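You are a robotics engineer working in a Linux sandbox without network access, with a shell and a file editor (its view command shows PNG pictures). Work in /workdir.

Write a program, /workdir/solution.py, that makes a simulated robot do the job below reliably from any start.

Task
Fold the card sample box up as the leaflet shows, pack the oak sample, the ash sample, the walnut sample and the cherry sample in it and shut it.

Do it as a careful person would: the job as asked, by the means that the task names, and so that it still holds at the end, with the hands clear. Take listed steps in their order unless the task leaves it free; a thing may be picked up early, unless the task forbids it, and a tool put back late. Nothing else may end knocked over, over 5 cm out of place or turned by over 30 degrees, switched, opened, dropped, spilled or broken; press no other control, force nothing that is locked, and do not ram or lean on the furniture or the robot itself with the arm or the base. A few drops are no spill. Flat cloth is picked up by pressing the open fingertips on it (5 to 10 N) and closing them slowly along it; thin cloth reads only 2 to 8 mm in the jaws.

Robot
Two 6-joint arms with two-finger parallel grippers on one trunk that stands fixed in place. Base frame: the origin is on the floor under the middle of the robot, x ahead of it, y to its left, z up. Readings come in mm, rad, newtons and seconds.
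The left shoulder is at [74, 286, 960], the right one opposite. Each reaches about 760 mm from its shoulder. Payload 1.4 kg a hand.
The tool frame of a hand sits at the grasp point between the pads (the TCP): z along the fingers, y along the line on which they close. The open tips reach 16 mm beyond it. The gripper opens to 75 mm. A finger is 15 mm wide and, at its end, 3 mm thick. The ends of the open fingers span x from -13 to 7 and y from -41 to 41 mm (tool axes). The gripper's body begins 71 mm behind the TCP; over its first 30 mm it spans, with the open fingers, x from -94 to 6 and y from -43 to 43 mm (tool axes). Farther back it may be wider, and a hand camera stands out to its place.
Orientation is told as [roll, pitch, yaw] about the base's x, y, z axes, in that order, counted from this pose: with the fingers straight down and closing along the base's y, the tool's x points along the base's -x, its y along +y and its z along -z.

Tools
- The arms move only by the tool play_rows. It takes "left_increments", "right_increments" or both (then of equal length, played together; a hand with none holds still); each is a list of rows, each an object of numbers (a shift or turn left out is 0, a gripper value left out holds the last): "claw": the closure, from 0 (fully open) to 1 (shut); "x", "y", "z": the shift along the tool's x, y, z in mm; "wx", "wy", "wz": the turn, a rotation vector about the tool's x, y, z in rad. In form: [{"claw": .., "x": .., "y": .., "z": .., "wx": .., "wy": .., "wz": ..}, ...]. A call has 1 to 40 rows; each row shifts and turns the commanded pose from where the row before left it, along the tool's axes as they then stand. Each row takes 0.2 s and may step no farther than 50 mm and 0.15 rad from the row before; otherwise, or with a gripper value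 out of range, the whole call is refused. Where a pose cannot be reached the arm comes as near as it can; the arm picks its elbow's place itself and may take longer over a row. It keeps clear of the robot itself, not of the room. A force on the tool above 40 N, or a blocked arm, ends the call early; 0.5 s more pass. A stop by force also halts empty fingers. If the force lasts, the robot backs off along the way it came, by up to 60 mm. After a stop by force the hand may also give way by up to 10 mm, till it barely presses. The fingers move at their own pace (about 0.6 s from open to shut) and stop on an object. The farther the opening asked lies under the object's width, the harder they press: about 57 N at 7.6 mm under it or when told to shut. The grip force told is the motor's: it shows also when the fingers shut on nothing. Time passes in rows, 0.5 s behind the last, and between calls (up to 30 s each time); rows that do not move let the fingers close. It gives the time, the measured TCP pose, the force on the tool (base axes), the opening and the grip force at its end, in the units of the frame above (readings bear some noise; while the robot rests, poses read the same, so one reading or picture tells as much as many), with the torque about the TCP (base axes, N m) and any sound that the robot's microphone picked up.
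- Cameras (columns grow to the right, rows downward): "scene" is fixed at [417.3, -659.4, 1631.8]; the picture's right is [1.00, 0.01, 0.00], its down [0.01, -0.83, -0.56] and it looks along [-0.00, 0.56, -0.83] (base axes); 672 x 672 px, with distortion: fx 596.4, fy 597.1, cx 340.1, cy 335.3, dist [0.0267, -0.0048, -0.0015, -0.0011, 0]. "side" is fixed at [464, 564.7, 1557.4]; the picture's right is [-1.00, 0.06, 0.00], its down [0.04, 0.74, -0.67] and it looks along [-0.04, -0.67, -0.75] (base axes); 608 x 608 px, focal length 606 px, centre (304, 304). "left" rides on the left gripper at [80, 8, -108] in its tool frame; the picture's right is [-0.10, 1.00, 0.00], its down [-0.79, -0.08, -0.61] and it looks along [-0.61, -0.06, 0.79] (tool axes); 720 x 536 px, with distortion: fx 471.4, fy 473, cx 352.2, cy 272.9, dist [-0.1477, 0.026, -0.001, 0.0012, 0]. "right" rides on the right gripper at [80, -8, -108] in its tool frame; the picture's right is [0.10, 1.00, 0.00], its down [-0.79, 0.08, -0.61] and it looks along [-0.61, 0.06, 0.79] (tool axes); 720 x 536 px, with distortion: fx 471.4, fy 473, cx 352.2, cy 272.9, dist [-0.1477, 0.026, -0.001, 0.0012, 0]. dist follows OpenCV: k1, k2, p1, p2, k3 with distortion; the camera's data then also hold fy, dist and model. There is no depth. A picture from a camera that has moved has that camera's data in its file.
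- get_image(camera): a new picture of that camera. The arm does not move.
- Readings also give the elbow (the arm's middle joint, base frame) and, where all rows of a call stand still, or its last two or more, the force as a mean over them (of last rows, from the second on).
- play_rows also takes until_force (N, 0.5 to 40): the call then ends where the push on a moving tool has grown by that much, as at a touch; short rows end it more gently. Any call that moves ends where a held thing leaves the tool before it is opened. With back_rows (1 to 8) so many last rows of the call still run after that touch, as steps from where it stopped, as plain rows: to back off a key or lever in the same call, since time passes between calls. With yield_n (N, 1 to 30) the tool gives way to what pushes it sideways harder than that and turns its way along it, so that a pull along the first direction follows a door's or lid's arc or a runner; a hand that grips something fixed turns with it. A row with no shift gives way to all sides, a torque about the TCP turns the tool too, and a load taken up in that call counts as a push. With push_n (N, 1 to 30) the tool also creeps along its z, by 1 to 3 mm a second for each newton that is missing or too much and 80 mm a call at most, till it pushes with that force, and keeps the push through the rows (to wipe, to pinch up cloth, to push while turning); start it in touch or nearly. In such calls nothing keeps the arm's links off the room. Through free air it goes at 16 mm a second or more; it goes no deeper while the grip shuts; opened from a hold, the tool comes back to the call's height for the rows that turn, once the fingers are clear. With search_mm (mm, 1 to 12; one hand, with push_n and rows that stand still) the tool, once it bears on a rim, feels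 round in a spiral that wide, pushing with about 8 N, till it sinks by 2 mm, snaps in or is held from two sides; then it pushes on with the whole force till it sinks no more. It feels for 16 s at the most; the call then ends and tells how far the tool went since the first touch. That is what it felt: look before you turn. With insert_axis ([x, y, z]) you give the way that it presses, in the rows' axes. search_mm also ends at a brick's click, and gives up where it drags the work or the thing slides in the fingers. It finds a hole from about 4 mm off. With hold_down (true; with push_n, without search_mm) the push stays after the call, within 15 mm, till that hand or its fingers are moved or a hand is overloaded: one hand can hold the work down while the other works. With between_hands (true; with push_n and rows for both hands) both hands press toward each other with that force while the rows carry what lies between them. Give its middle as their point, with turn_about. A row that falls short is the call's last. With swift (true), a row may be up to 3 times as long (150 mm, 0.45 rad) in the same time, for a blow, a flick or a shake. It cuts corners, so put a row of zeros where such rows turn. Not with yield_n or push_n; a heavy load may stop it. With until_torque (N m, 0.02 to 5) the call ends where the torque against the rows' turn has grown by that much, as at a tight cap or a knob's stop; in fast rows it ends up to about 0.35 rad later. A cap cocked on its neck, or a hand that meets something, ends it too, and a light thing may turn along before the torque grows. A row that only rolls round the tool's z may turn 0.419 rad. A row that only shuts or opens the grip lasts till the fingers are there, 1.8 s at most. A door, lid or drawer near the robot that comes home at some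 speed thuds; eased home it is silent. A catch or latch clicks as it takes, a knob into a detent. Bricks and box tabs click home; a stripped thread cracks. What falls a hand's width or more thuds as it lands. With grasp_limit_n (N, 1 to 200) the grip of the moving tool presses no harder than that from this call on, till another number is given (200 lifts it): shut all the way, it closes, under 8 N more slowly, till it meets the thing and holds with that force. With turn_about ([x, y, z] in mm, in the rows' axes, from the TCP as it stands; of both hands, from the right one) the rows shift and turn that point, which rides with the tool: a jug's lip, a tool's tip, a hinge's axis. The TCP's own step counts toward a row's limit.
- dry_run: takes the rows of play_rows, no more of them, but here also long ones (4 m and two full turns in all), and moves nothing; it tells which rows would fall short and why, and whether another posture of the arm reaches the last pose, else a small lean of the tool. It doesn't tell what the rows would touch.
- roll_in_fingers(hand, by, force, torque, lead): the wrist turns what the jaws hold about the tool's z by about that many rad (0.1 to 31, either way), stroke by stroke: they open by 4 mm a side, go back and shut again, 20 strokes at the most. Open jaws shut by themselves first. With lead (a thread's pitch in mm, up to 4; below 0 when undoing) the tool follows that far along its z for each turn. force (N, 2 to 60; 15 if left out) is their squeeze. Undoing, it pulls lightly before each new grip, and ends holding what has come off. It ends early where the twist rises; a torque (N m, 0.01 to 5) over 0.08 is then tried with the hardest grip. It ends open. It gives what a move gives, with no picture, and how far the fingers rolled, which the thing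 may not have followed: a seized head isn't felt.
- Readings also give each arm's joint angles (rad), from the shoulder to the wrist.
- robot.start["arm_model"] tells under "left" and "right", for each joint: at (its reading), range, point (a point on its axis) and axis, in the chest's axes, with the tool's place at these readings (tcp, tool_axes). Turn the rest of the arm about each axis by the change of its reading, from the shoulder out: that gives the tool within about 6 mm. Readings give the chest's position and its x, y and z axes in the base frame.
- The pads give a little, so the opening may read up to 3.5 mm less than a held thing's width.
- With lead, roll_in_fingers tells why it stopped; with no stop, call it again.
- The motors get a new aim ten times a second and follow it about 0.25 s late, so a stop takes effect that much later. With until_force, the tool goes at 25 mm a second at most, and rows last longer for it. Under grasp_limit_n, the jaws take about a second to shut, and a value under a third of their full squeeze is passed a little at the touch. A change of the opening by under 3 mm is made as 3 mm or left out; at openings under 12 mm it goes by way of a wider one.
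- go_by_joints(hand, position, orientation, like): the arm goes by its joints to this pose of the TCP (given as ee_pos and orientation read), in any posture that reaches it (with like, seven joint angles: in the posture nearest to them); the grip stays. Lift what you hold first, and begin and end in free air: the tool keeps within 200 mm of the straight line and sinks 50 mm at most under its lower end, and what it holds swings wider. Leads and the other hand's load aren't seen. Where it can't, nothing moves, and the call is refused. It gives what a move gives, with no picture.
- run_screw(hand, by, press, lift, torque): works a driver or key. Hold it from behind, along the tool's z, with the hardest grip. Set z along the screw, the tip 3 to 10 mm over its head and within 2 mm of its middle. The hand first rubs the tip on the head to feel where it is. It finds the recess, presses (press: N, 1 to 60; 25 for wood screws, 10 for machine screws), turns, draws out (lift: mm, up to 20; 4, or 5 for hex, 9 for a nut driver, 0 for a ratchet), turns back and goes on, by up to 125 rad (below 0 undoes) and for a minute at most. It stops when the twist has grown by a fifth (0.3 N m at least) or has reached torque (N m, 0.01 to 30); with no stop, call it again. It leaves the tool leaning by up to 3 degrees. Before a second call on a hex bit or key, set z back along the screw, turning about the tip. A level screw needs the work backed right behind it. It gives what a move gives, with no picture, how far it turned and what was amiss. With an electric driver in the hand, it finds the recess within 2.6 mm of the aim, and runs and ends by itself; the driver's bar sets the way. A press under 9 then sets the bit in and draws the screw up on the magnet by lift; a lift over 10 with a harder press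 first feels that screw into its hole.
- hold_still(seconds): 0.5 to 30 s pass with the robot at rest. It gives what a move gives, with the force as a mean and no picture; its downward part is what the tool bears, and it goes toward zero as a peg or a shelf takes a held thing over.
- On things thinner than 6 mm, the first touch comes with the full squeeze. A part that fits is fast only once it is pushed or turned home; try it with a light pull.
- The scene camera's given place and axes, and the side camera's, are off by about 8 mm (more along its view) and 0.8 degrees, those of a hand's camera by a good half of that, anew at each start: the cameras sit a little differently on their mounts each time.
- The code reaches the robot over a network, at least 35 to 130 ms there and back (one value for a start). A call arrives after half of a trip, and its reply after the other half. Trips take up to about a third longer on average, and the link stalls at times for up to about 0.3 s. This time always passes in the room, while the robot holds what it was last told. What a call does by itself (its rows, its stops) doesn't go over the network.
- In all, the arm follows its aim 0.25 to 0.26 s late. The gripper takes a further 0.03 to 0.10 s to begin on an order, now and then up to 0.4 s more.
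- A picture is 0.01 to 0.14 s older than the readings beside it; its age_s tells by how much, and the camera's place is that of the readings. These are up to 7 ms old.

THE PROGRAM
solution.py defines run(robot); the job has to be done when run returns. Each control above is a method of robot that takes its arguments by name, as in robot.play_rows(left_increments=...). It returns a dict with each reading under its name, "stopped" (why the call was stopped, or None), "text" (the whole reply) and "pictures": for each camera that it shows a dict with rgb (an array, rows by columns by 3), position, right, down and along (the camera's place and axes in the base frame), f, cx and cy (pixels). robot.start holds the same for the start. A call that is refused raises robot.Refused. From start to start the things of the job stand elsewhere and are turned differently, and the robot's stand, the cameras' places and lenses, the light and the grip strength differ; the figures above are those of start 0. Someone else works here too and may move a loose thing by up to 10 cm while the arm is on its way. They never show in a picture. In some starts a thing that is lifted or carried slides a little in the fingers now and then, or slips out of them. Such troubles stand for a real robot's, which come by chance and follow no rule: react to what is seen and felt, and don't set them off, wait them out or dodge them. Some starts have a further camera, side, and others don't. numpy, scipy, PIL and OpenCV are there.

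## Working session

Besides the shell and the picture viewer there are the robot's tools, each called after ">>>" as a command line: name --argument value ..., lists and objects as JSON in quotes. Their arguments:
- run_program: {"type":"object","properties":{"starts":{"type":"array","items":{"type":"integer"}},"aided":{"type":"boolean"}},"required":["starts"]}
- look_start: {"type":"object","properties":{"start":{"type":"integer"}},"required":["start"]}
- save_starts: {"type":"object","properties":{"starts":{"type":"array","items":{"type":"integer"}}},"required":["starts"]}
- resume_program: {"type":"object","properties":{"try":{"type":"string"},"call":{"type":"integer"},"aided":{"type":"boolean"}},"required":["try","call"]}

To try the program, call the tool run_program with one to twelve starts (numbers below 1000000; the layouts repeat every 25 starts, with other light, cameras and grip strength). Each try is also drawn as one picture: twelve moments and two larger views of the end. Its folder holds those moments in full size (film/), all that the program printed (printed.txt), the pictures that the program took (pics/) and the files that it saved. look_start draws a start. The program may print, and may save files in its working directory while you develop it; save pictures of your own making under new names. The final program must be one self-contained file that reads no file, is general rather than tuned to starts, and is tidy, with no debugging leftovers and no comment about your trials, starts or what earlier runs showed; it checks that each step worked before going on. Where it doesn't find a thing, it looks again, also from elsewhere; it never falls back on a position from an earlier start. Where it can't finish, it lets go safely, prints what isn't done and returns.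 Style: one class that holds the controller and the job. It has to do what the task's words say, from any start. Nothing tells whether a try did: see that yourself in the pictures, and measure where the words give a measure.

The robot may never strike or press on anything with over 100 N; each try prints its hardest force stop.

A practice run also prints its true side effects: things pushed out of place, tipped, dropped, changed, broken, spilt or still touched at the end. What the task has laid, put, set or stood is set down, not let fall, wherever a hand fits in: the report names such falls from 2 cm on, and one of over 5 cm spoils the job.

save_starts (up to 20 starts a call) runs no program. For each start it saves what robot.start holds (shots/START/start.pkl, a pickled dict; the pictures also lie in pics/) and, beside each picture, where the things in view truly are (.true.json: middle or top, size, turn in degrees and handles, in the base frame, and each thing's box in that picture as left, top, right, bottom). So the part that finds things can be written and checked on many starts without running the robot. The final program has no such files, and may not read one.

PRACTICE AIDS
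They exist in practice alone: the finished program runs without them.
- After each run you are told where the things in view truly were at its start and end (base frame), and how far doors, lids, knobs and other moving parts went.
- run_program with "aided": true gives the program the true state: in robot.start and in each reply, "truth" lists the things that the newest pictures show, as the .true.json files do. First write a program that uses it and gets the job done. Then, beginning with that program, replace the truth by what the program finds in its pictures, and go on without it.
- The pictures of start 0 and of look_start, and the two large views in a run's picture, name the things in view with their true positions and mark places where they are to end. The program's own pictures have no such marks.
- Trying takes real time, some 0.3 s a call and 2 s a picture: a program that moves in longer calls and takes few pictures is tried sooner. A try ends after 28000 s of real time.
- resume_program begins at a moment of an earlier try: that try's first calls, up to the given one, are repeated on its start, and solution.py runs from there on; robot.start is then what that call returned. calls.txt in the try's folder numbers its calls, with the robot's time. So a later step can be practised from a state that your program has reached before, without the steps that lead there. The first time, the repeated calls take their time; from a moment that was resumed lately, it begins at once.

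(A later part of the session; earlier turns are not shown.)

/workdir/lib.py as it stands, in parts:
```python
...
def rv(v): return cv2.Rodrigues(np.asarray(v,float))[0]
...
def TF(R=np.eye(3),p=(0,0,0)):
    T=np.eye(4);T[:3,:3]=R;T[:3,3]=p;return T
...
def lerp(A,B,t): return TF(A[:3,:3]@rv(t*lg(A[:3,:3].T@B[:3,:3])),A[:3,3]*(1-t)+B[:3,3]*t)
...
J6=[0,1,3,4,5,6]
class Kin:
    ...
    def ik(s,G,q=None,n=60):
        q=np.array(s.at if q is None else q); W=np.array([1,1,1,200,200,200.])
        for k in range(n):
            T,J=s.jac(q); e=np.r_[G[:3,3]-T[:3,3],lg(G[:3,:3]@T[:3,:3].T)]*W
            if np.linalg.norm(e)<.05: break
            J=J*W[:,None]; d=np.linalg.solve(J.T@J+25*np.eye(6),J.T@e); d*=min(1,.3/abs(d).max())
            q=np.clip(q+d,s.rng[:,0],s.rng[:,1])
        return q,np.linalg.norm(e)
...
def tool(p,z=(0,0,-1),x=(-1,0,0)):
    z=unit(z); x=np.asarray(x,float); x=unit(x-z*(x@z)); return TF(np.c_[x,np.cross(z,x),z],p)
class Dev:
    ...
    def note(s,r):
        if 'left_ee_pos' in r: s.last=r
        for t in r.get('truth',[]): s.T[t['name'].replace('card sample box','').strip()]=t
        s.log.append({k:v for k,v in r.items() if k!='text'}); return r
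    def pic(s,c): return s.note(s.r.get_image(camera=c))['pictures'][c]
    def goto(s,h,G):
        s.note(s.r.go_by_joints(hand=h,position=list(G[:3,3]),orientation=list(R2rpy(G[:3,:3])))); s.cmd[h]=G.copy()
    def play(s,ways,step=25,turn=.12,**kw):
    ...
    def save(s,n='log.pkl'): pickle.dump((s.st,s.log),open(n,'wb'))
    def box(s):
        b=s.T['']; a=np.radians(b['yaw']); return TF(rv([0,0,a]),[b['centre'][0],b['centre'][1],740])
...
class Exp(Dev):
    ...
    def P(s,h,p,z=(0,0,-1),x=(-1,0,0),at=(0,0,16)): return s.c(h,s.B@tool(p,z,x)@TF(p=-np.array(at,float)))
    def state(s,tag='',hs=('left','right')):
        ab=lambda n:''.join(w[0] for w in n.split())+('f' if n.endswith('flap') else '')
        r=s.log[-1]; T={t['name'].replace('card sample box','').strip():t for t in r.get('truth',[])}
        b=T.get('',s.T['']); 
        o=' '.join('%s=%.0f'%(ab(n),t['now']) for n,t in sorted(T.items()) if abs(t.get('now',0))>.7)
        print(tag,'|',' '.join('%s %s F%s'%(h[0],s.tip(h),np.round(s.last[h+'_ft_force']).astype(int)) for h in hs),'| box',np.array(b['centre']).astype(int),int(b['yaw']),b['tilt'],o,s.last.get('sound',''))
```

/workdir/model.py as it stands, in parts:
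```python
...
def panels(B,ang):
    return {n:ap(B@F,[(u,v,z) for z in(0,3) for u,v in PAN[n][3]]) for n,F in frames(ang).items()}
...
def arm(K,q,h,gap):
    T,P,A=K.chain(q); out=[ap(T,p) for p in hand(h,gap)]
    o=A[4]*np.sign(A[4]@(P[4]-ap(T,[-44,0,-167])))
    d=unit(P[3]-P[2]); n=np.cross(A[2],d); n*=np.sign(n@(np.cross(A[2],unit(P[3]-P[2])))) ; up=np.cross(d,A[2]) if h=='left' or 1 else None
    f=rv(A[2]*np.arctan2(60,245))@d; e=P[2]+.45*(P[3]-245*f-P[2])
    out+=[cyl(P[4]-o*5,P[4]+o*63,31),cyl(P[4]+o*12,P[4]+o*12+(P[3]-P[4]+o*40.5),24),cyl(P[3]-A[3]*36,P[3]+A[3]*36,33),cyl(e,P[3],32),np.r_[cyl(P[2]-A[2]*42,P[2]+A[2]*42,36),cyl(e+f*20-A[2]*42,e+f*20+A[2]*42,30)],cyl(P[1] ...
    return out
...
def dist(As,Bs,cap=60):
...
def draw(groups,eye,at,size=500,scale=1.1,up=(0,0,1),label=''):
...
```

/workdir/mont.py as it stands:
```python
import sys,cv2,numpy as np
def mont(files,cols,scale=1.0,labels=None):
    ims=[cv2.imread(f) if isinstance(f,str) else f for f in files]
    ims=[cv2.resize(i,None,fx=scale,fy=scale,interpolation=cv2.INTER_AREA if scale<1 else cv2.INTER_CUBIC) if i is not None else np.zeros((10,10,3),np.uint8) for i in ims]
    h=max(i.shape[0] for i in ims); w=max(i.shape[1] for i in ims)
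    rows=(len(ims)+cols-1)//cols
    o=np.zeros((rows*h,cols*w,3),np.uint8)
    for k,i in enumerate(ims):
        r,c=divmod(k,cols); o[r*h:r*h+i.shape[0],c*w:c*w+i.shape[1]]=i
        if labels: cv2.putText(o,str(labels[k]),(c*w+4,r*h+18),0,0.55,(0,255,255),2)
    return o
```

View /workdir/v/a.png

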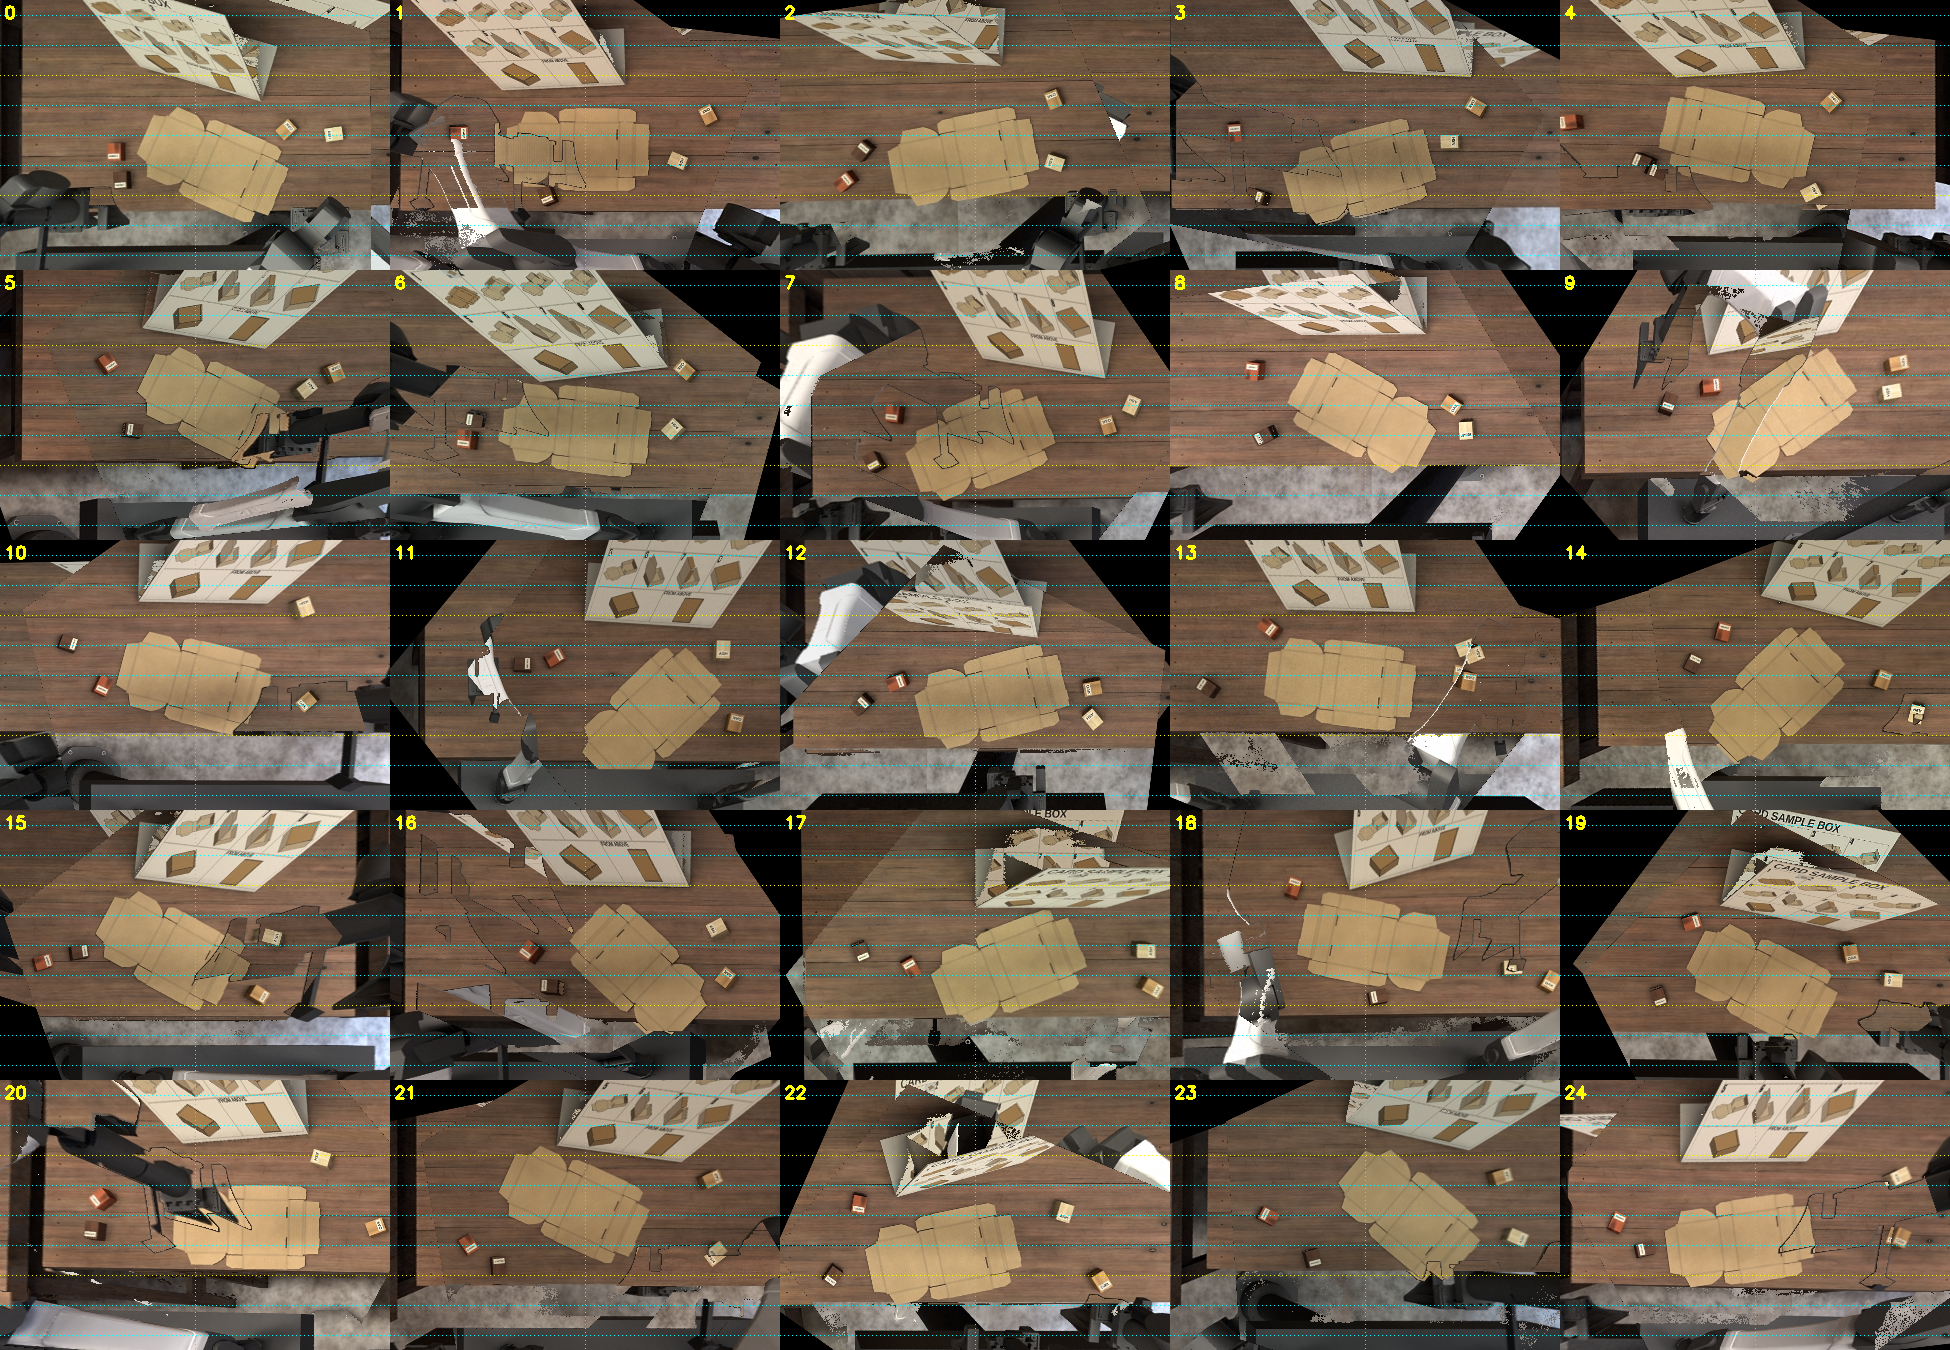

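```bash
cd /workdir
cat >> model.py <<'E'
ST=pickle.load(open('/workdir/shots/1/start.pkl','rb')); KIN={h:Kin(ST,h) for h in('left','right')}
def solve(h,G):
    best=None
    for q0 in [KIN[h].at,[.4,.9,1.2,1,1.57,0],[.4,.7,2,0,1,-1],[.4,.7,2,0,2,1]]:
        q,e=KIN[h].ik(G,q0)
        if best is None or e<best[1]: best=(q,e)
        if e<.1: break
    return best
def scene(B,ang,hands,label='',views=None,size=440,scale=1.0):
    """hands: {h:(G true pose in world, gap)}"""
    A={};o=label
    for h,(G,gap) in hands.items():
        q,e=solve(h,G); A[h]=arm(KIN[h],q,h,gap); m=np.minimum(q-KIN[h].rng[:,0],KIN[h].rng[:,1]-q)
        o+=' | %s e%.0f lim j%d %.2f low %.0f'%(h[0],e,m.argmin()+1,m.min(),min(a[:,2].min() for a in A[h][1:5]+A[h][6:])-740)
    if len(A)==2: o+=' | arms %.0f (%s,%s)'%dist(A['left'],A['right'],99)
    Pn=panels(B,ang)
    for h in A:
        o+=' | '+h[0]+':'+','.join('%s%.0f'%(n,x) for n,p in Pn.items() for x in [dist(A[h][:15],[p],8)[0]] if x<8)
    print(o)
    if views:
        g=[(list(Pn.values()),(100,170,215))]+[(A[h],(200,120,100) if h=='left' else (110,190,110)) for h in A]
        at=B[:3,3]+[0,0,70]
        return [draw(g,at+np.array(v,float),at,size,scale,label=label) for v in views]
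    return []
E
python3 -c "
from model import *
from mont import mont
st,log=pickle.load(open('runs/012_start1/log.pkl','rb'))
for i in [8,13,14]:
    r=log[i]; A=[arm(KIN[h],np.array(r[h+'_joint angles'])[J6],h,r[h+'_finger_gap']) for h in KIN]; print(dist(*A))
B=TF(rv([0,0,np.pi/2]),[410,0,740]); T=lambda p,z,x=(0,1,0):B@tool(p,z,x)@TF(p=[0,0,-16])
ims=scene(B,{},{'left':(T([142,0,0],[-.2,0,-1]),0),'right':(T([-30,0,3],[.3,0,-1]),0)},'a',[(1,0,.4),(-.01,0,1)])
ims+=scene(B,{'rs':135},{'left':(T([60,0,30],[-.6,0,-1]),0),'right':(T([-30,0,3],[.3,0,-1]),0)},'b',[(1,0,.4),(-.01,0,1)])
cv2.imwrite('v/a.png',mont(ims,4))
"
```

```text
(np.float64(35.89169984718954), 18, 15)
(np.float64(4.4515374803714534e-14), 18, 15)
(np.float64(4.4515374803714534e-14), 18, 15)
a | l e0 lim j4 0.92 low 24 | r e0 lim j4 0.91 low 26 | arms 99 (None,None) | l:rs0 | r:base0
b | l e0 lim j5 1.03 low 49 | r e0 lim j4 0.91 low 26 | arms 84 (10,10) | l:rs0 | r:base0
```

View /workdir/v/a.png

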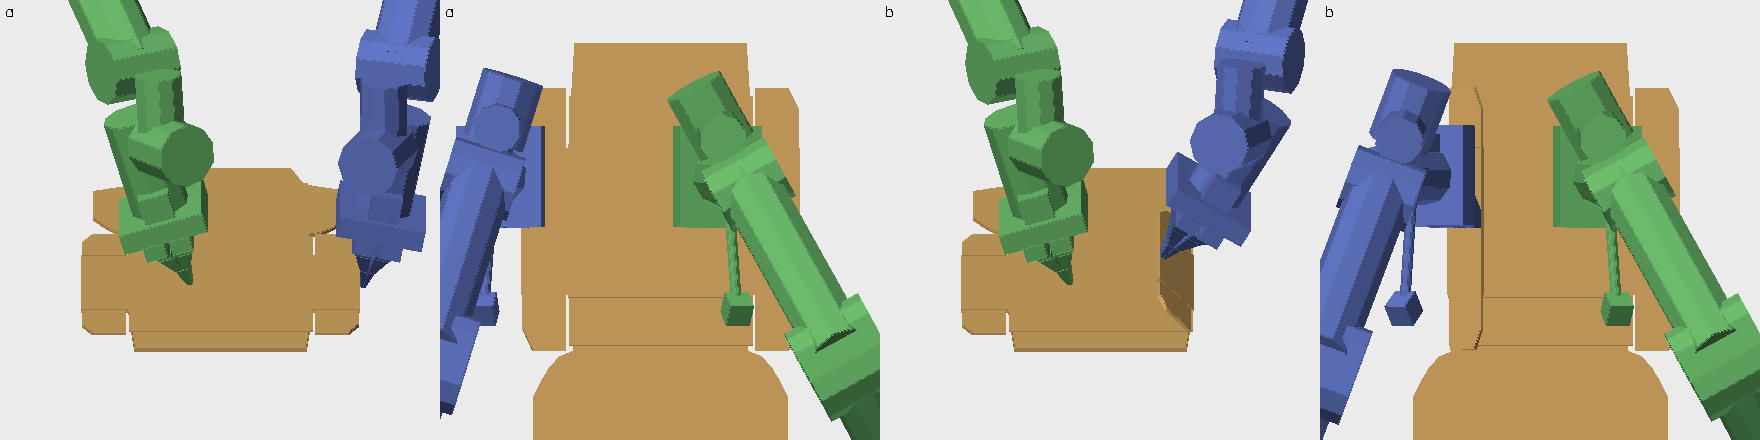

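```bash
cd /workdir; cat > solution.py <<'E'
import sys; sys.path.insert(0,'/workdir')
from lib import *
def run(robot):
    d=Exp(robot,12); d.B=B0=d.box(); L,R='left','right'
    d.goto(L,tool([300,300,980])); d.goto(R,tool([300,-300,980]))
    d.pic('scene')
    B1=TF(rv([0,0,np.pi/2]),[420,0,740]); Z=[0,0,-1]; x=[-.7,.7,0]
    d.goto(R,d.P(R,[0,40,100],Z,x)); d.play({R:[d.P(R,[0,40,15],Z,x),d.P(R,[0,40,-22],Z,x)]}); d.state('press',[R])
    W=[]
    for t in np.linspace(0,1,8)[1:]:
        d.B=lerp(B0,B1,t); W.append(d.P(R,[0,40,-22],Z,x))
    d.play({R:W},step=12,turn=.08); d.state('turned',[R]); d.play({R:[d.P(R,[0,40,60],Z,x)]}); d.state('up',[R])
    d.B=d.box(); x=[0,1,0]; zr=[.3,0,-1]
    d.play({R:[(d.P(R,[-20,0,40],zr,x),1),d.P(R,[-20,0,10],zr,x),d.P(R,[-20,0,-40],zr,x)]}); d.state('hold',[R])
    zl=[-.2,0,-1]; P=lambda u,z,t=.2:d.P(L,[u,0,z],[-t,0,-1],x)
    d.play({L:[(P(160,100),1),P(155,20),P(152,-8)]}); d.play({L:[P(115,-8)]},step=8); d.state('edge',[L]); d.pic('scene')
    for u,z,t in [(115,12,.2),(115,25,.2),(112,35,.3),(100,38,.4),(130,30,.4),(150,25,.4),(100,35,.5),(82,35,.6),(130,30,.5),(65,32,.7),(120,30,.5),(50,22,.8),(120,30,.5),(40,8,.8),(45,40,.8),(120,50,.5)]:
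        d.play({L:[P(u,z,t)]},step=8); d.state('%d %d'%(u,z),[L])
        if u in(40,):d.pic('scene')
    for k in range(3): d.note(robot.hold_still(seconds=[2,10,30][k])); d.state('wait',[])
    d.pic('scene');d.pic('side')
    d.save()
E
```

```text
(no output)
```

>>> run_program --starts '[12]' --aided true

```text
start 12: the program crashed; ended at 20 s after 9 calls; force stops 0; side effects: sample box is still touched; picture: runs/014_start12/film.png
truly, at the start (base frame, mm): card sample box middle [445.0, -132.0, 741.0], turned 14.0 degrees; oak sample middle [467.0, -399.0, 748.0], turned -169.0 degrees; card sample box inside top [445.0, -130.0, 743.0], turned 14.0 degrees; ash sample middle [367.0, -400.0, 748.0], turned 130.0 degrees; walnut sample middle [411.0, 349.0, 748.0], turned 45.0 degrees; cherry sample middle [485.0, 234.0, 748.0], turned 20.0 degrees; card sample box left side middle [333.0, -160.0, 741.0], turned to 0.0 degrees (shut 90.0, open 0.0); card sample box left front ear middle [358.0, -259.0, 741.0], turned to -0.0 degrees (shut 90.0, open 0.0); card sample box front wall middle [470.0, -229.0, 741.0], turned to -0.0 degrees (shut 90.0, open 0.0); card sample box left lid wing middle [294.0, 36.0, 741.0], turned to 0.0 degrees (shut 90.0, open 0.0); card sample box left back ear middle [308.0, -63.0, 741.0], turned to 0.0 degrees (shut 90.0, open 0.0); card sample box wall top middle [477.0, -256.0, 741.0], turned to -0.0 degrees (shut 90.0, open 0.0); card sample box inner wall middle [483.0, -282.0, 741.0], turned to 0.0 degrees (shut 90.0, open 0.0); card sample box lid middle [397.0, 59.0, 741.0], turned to 0.0 degrees (shut 90.0, open 0.0); card sample box back wall middle [420.0, -34.0, 741.0], turned to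 -0.0 degrees (shut 90.0, open 0.0); card sample box lid flap middle [374.0, 147.0, 741.0], turned to 0.0 degrees (shut 90.0, open 0.0)
truly, at the end (base frame, mm): card sample box middle [433.0, -65.0, 741.0], turned 26.0 degrees; oak sample middle [467.0, -399.0, 748.0], turned -169.0 degrees; card sample box inside top [433.0, -63.0, 743.0], turned 26.0 degrees; ash sample middle [367.0, -400.0, 748.0], turned 130.0 degrees; walnut sample middle [411.0, 349.0, 748.0], turned 45.0 degrees; cherry sample middle [485.0, 234.0, 748.0], turned 20.0 degrees; card sample box left side middle [329.0, -115.0, 742.0], turned to 0.1 degrees (shut 90.0, open 0.0); card sample box back wall middle [389.0, 26.0, 742.0], turned to 0.0 degrees (shut 90.0, open 0.0); card sample box front wall middle [477.0, -155.0, 742.0], turned to 0.0 degrees (shut 90.0, open 0.0); card sample box wall top middle [489.0, -180.0, 742.0], turned to 0.0 degrees (shut 90.0, open 0.0); card sample box left back ear middle [286.0, -25.0, 742.0], turned to 0.0 degrees (shut 90.0, open 0.0); card sample box right side middle [537.0, -14.0, 742.0], turned to 0.0 degrees (shut 90.0, open 0.0); card sample box left front ear middle [374.0, -207.0, 742.0], turned to 0.0 degrees (shut 90.0, open 0.0); card sample box inner wall middle [501.0, -204.0, 742.0], turned to 0.0 degrees (shut 90.0, open 0.0); card sample box right back ear middle [494.0, 76.0, 742.0], turned to 0.0 degrees (shut 90.0, open 0.0); card sample box right front ear middle [582.0, -106.0, 742.0], turned to 0.0 degrees (shut 90.0, open 0.0)
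truly, parts that move: card sample box left side turns from 90 (shut) to 0 (open) degrees: 0 at the start, 0 to 0.1 on the way, 0.1 at the end; card sample box left front ear turns from 90 (shut) to 0 (open) degrees: -0 at the start, -0 to -0 on the way, 0 at the end; card sample box front wall turns from 90 (shut) to 0 (open) degrees: -0 at the start, -0 to -0 on the way, 0 at the end; card sample box left lid wing turns from 90 (shut) to 0 (open) degrees: 0 at the start, 0 to 0 on the way, 0 at the end; card sample box left back ear turns from 90 (shut) to 0 (open) degrees: 0 at the start, 0 to 0 on the way, 0 at the end; card sample box wall top turns from 90 (shut) to 0 (open) degrees: -0 at the start, -0 to -0 on the way, 0 at the end; card sample box inner wall turns from 90 (shut) to 0 (open) degrees: 0 at the start, 0 to 0 on the way, 0 at the end; card sample box lid turns from 90 (shut) to 0 (open) degrees: 0 at the start, 0 to 0 on the way, 0 at the end
press | r [ 2.7 40.   2.7] F[ 0 -1  9] | box [ 445 -132  741] 14 0  
turned | r [ 1.8 13.4  4. ] F[-1 -4  7] | box [418 -76 741] 25 0  
up | r [-5.5 40.2 50.2] F[-1 -1 -2] | box [417 -76 742] 25 0  
hold | r [0.6 6.6 2.1] F[-10  -7  24] | box [431 -66 741] 26 0  
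UNREACH left [564.9  -7.1 855.7] 95.55934044410463 [ 0.5  1.3  0.4  1.4  1.4 -0.6]
UNREACH left [560.3  -9.2 775.7] 94.62251337928956 [ 0.6  1.3  0.5  1.3  1.4 -0.6]
UNREACH left [557.6 -10.4 747.7] 99.09370617736428 [ 0.6  1.6  0.   1.5  1.4 -0.6]
SHORT ['left hand out of reach, approached as far as the arm can: row 11 (row 11: joint 4 at its end (1 is at the shoulder); short by 11.0 mm and 0.035 rad)']
Traceback (most recent call last):
  File "solution.py", line 16, in run
    d.play({L:[(P(160,100),1),P(155,20),P(152,-8)]}); d.play({L:[P(115,-8)]},step=8); d.state('edge',[L]); d.pic('scene')
    ~~~~~~^^^^^^^^^^^^^^^^^^^^^^^^^^^^^^^^^^^^^^^^^^
  File "/workdir/lib.py", line 90, in play
    if short: print('SHORT',short); s.save(); raise RuntimeError('short')
                                              ^^^^^^^^^^^^^^^^^^^^^^^^^^^
RuntimeError: short
```

```bash
cd /workdir && ls && cat lib.py && cat solution.py
```

```text
__pycache__
cal1.py
cal2.py
fit0.py
fit1.py
geo0.py
last.py
lib.py
model.py
mont.py
pics
rect0.py
rect1.py
runs
shots
solution.py
start0
v
import numpy as np, cv2, pickle
from scipy.spatial.transform import Rotation as Rot
from scipy.ndimage import map_coordinates
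np.set_printoptions(precision=1,suppress=True,linewidth=160)
R0=np.diag([-1.,1,-1])
def rv(v): return cv2.Rodrigues(np.asarray(v,float))[0]
def lg(R): return Rot.from_matrix(R).as_rotvec()
def TF(R=np.eye(3),p=(0,0,0)):
    T=np.eye(4);T[:3,:3]=R;T[:3,3]=p;return T
def inv(T): return TF(T[:3,:3].T,-T[:3,:3].T@T[:3,3])
def ap(T,P): return np.asarray(P,float)@T[:3,:3].T+T[:3,3]
def unit(v): v=np.asarray(v,float); return v/np.linalg.norm(v)
def ortho(R): u,_,vt=np.linalg.svd(R); return u@vt
def rpy2R(o): return Rot.from_euler('xyz',o).as_matrix()@R0
def R2rpy(R): return Rot.from_matrix(R@R0).as_euler('xyz')
def lerp(A,B,t): return TF(A[:3,:3]@rv(t*lg(A[:3,:3].T@B[:3,:3])),A[:3,3]*(1-t)+B[:3,3]*t)
def about(p,a,q):
    R=rv(np.asarray(a,float)*q); return TF(R,p-R@p)
J6=[0,1,3,4,5,6]
class Kin:
    def __init__(s,start,h):
        m=start['arm_model'][h]; C=TF(ortho(np.array(start['chest axes']).T),start['chest position'])
        s.at=np.array(m['at'])[J6]; s.rng=np.array(m['range'])[J6]
        s.pt=ap(C,np.array(m['point'])[J6]); s.ax=np.array([unit(C[:3,:3]@m['axis'][j]) for j in J6])
        s.T0=C@TF(ortho(np.array(m['tool_axes']).T),m['tcp'])
    def chain(s,q):
        T=np.eye(4);P=[];A=[]
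        for j in range(6):
            P.append(ap(T,s.pt[j]));A.append(T[:3,:3]@s.ax[j]); T=T@about(s.pt[j],s.ax[j],q[j]-s.at[j])
        return T@s.T0,np.array(P),np.array(A)
    def fk(s,q): return s.chain(q)[0]
    def jac(s,q):
        T,P,A=s.chain(q); return T,np.r_[np.cross(A,T[:3,3]-P).T,A.T]
    def ik(s,G,q=None,n=60):
        q=np.array(s.at if q is None else q); W=np.array([1,1,1,200,200,200.])
        for k in range(n):
            T,J=s.jac(q); e=np.r_[G[:3,3]-T[:3,3],lg(G[:3,:3]@T[:3,:3].T)]*W
            if np.linalg.norm(e)<.05: break
            J=J*W[:,None]; d=np.linalg.solve(J.T@J+25*np.eye(6),J.T@e); d*=min(1,.3/abs(d).max())
            q=np.clip(q+d,s.rng[:,0],s.rng[:,1])
        return q,np.linalg.norm(e)
def camT(p): return TF(ortho(np.array([p['right'],p['down'],p['along']]).T),p['position'])
def proj(p,C,P):
    q=(np.asarray(P,float)-C[:3,3])@C[:3,:3]; z=np.maximum(q[...,2],1)
    x=q[...,0]/z; y=q[...,1]/z; k=p.get('dist')
    if k is not None:
        k1,k2,p1,p2,k3=k; r2=np.minimum(x*x+y*y,2); f=1+k1*r2+k2*r2*r2+k3*r2**3
        x,y=x*f+2*p1*x*y+p2*(r2+2*x*x), y*f+p1*(r2+2*y*y)+2*p2*x*y
    return np.stack([p['f']*x+p['cx'],p.get('fy',p['f'])*y+p['cy']],-1)
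def tool(p,z=(0,0,-1),x=(-1,0,0)):
    z=unit(z); x=np.asarray(x,float); x=unit(x-z*(x@z)); return TF(np.c_[x,np.cross(z,x),z],p)
class Dev:
    def __init__(s,robot):
        s.r=robot; s.st=robot.start; s.log=[]; s.last=robot.start
        if 'arm_model' not in s.st: s.st=dict(pickle.load(open('/workdir/shots/0/start.pkl','rb')),**s.st)
        s.kin={h:Kin(s.st,h) for h in('left','right')}
        s.cmd={h:s.meas(h) for h in s.kin}; s.T={}
    def meas(s,h): return TF(rpy2R(s.last[h+'_orientation']),s.last[h+'_ee_pos'])
    def q(s,h): return np.array(s.last[h+'_joint angles'])[J6]
    def note(s,r):
        if 'left_ee_pos' in r: s.last=r
        for t in r.get('truth',[]): s.T[t['name'].replace('card sample box','').strip()]=t
        s.log.append({k:v for k,v in r.items() if k!='text'}); return r
    def pic(s,c): return s.note(s.r.get_image(camera=c))['pictures'][c]
    def goto(s,h,G):
        s.note(s.r.go_by_joints(hand=h,position=list(G[:3,3]),orientation=list(R2rpy(G[:3,:3])))); s.cmd[h]=G.copy()
    def play(s,ways,step=25,turn=.12,**kw):
        n=max(len(w) for w in ways.values()); rows={h:[] for h in ways}
        for k in range(n):
            G={};m=1
            for h,w in ways.items():
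                g=w[min(k,len(w)-1)]; g=g if isinstance(g,tuple) else (g,None)
                G[h]=(s.cmd[h] if g[0] is None else g[0],g[1]); D=inv(s.cmd[h])@G[h][0]
                m=max(m,int(np.ceil(max(np.linalg.norm(D[:3,3])/step,np.linalg.norm(lg(D[:3,:3]))/turn))))
            for h in ways:
                A=s.cmd[h]
                for i in range(m):
                    B=lerp(A,G[h][0],(i+1)/m); D=inv(s.cmd[h])@B; s.cmd[h]=B
                    row=dict(zip(['x','y','z','wx','wy','wz'],map(float,np.round(np.r_[D[:3,3],lg(D[:3,:3])],6))))
                    if G[h][1] is not None: row['claw']=float(G[h][1])
                    rows[h].append(row)
        N=len(next(iter(rows.values())))
        for a in range(0,N,40):
            r=s.note(s.r.play_rows(**{h+'_increments':v[a:a+40] for h,v in rows.items()},**kw))
            if r['stopped']:
                print('STOPPED',r['stopped'])
                for h in ways: s.cmd[h]=s.meas(h)
                break
            short=[k+': '+v for k,v in r.items() if 'out of reach' in k]
            if short: print('SHORT',short); s.save(); raise RuntimeError('short')
        return r
    def save(s,n='log.pkl'): pickle.dump((s.st,s.log),open(n,'wb'))
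    def box(s):
        b=s.T['']; a=np.radians(b['yaw']); return TF(rv([0,0,a]),[b['centre'][0],b['centre'][1],740])
def grav(K,q):
    T,P,A=K.chain(q); cs=[(P[1]+P[2])/2,(P[2]+P[3])/2,(P[3]+P[4])/2,P[4],ap(T,[-40,0,-100])]; m=[1.2,.9,.45,.4,.7]
    return np.array([sum(m[k]*np.cross(cs[k]-P[j],[0,0,-9.81e-3])@A[j] for k in range(max(j-1,0),5)) for j in range(6)])
def trueT(K,x,q): return TF(rv(x[27:30]),x[24:27])@K.fk(q+x[:6]+x[12:18]*grav(K,q))
class Exp(Dev):
    def __init__(s,robot,start=1):
        super().__init__(robot); s.note(robot.start); X=pickle.load(open('/workdir/v/calx.pkl','rb')); s.X={h:X[start,h] for h in s.kin}
        s.seed={h:s.q(h) for h in s.kin}
    def true(s,h): return trueT(s.kin[h],s.X[h],s.q(h))@inv(s.kin[h].fk(s.q(h)))@s.meas(h)
    def tip(s,h): return ap(inv(s.B),ap(s.true(h),[0,0,16]))
    def c(s,h,G):
        K=s.kin[h]; q=s.seed[h]; C=G
        for k in range(3):
            q,e=K.ik(C,q); C=G@inv(trueT(K,s.X[h],q))@K.fk(q)
        if e>1: print('UNREACH',h,G[:3,3],e,q)
        else: s.seed[h]=q
        return C
    def P(s,h,p,z=(0,0,-1),x=(-1,0,0),at=(0,0,16)): return s.c(h,s.B@tool(p,z,x)@TF(p=-np.array(at,float)))
    def state(s,tag='',hs=('left','right')):
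        ab=lambda n:''.join(w[0] for w in n.split())+('f' if n.endswith('flap') else '')
        r=s.log[-1]; T={t['name'].replace('card sample box','').strip():t for t in r.get('truth',[])}
        b=T.get('',s.T['']); 
        o=' '.join('%s=%.0f'%(ab(n),t['now']) for n,t in sorted(T.items()) if abs(t.get('now',0))>.7)
        print(tag,'|',' '.join('%s %s F%s'%(h[0],s.tip(h),np.round(s.last[h+'_ft_force']).astype(int)) for h in hs),'| box',np.array(b['centre']).astype(int),int(b['yaw']),b['tilt'],o,s.last.get('sound',''))
import sys; sys.path.insert(0,'/workdir')
from lib import *
def run(robot):
    d=Exp(robot,12); d.B=B0=d.box(); L,R='left','right'
    d.goto(L,tool([300,300,980])); d.goto(R,tool([300,-300,980]))
    d.pic('scene')
    B1=TF(rv([0,0,np.pi/2]),[420,0,740]); Z=[0,0,-1]; x=[-.7,.7,0]
    d.goto(R,d.P(R,[0,40,100],Z,x)); d.play({R:[d.P(R,[0,40,15],Z,x),d.P(R,[0,40,-22],Z,x)]}); d.state('press',[R])
    W=[]
    for t in np.linspace(0,1,8)[1:]:
        d.B=lerp(B0,B1,t); W.append(d.P(R,[0,40,-22],Z,x))
    d.play({R:W},step=12,turn=.08); d.state('turned',[R]); d.play({R:[d.P(R,[0,40,60],Z,x)]}); d.state('up',[R])
    d.B=d.box(); x=[0,1,0]; zr=[.3,0,-1]
    d.play({R:[(d.P(R,[-20,0,40],zr,x),1),d.P(R,[-20,0,10],zr,x),d.P(R,[-20,0,-40],zr,x)]}); d.state('hold',[R])
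    zl=[-.2,0,-1]; P=lambda u,z,t=.2:d.P(L,[u,0,z],[-t,0,-1],x)
    d.play({L:[(P(160,100),1),P(155,20),P(152,-8)]}); d.play({L:[P(115,-8)]},step=8); d.state('edge',[L]); d.pic('scene')
    for u,z,t in [(115,12,.2),(115,25,.2),(112,35,.3),(100,38,.4),(130,30,.4),(150,25,.4),(100,35,.5),(82,35,.6),(130,30,.5),(65,32,.7),(120,30,.5),(50,22,.8),(120,30,.5),(40,8,.8),(45,40,.8),(120,50,.5)]:
        d.play({L:[P(u,z,t)]},step=8); d.state('%d %d'%(u,z),[L])
        if u in(40,):d.pic('scene')
    for k in range(3): d.note(robot.hold_still(seconds=[2,10,30][k])); d.state('wait',[])
    d.pic('scene');d.pic('side')
    d.save()
```

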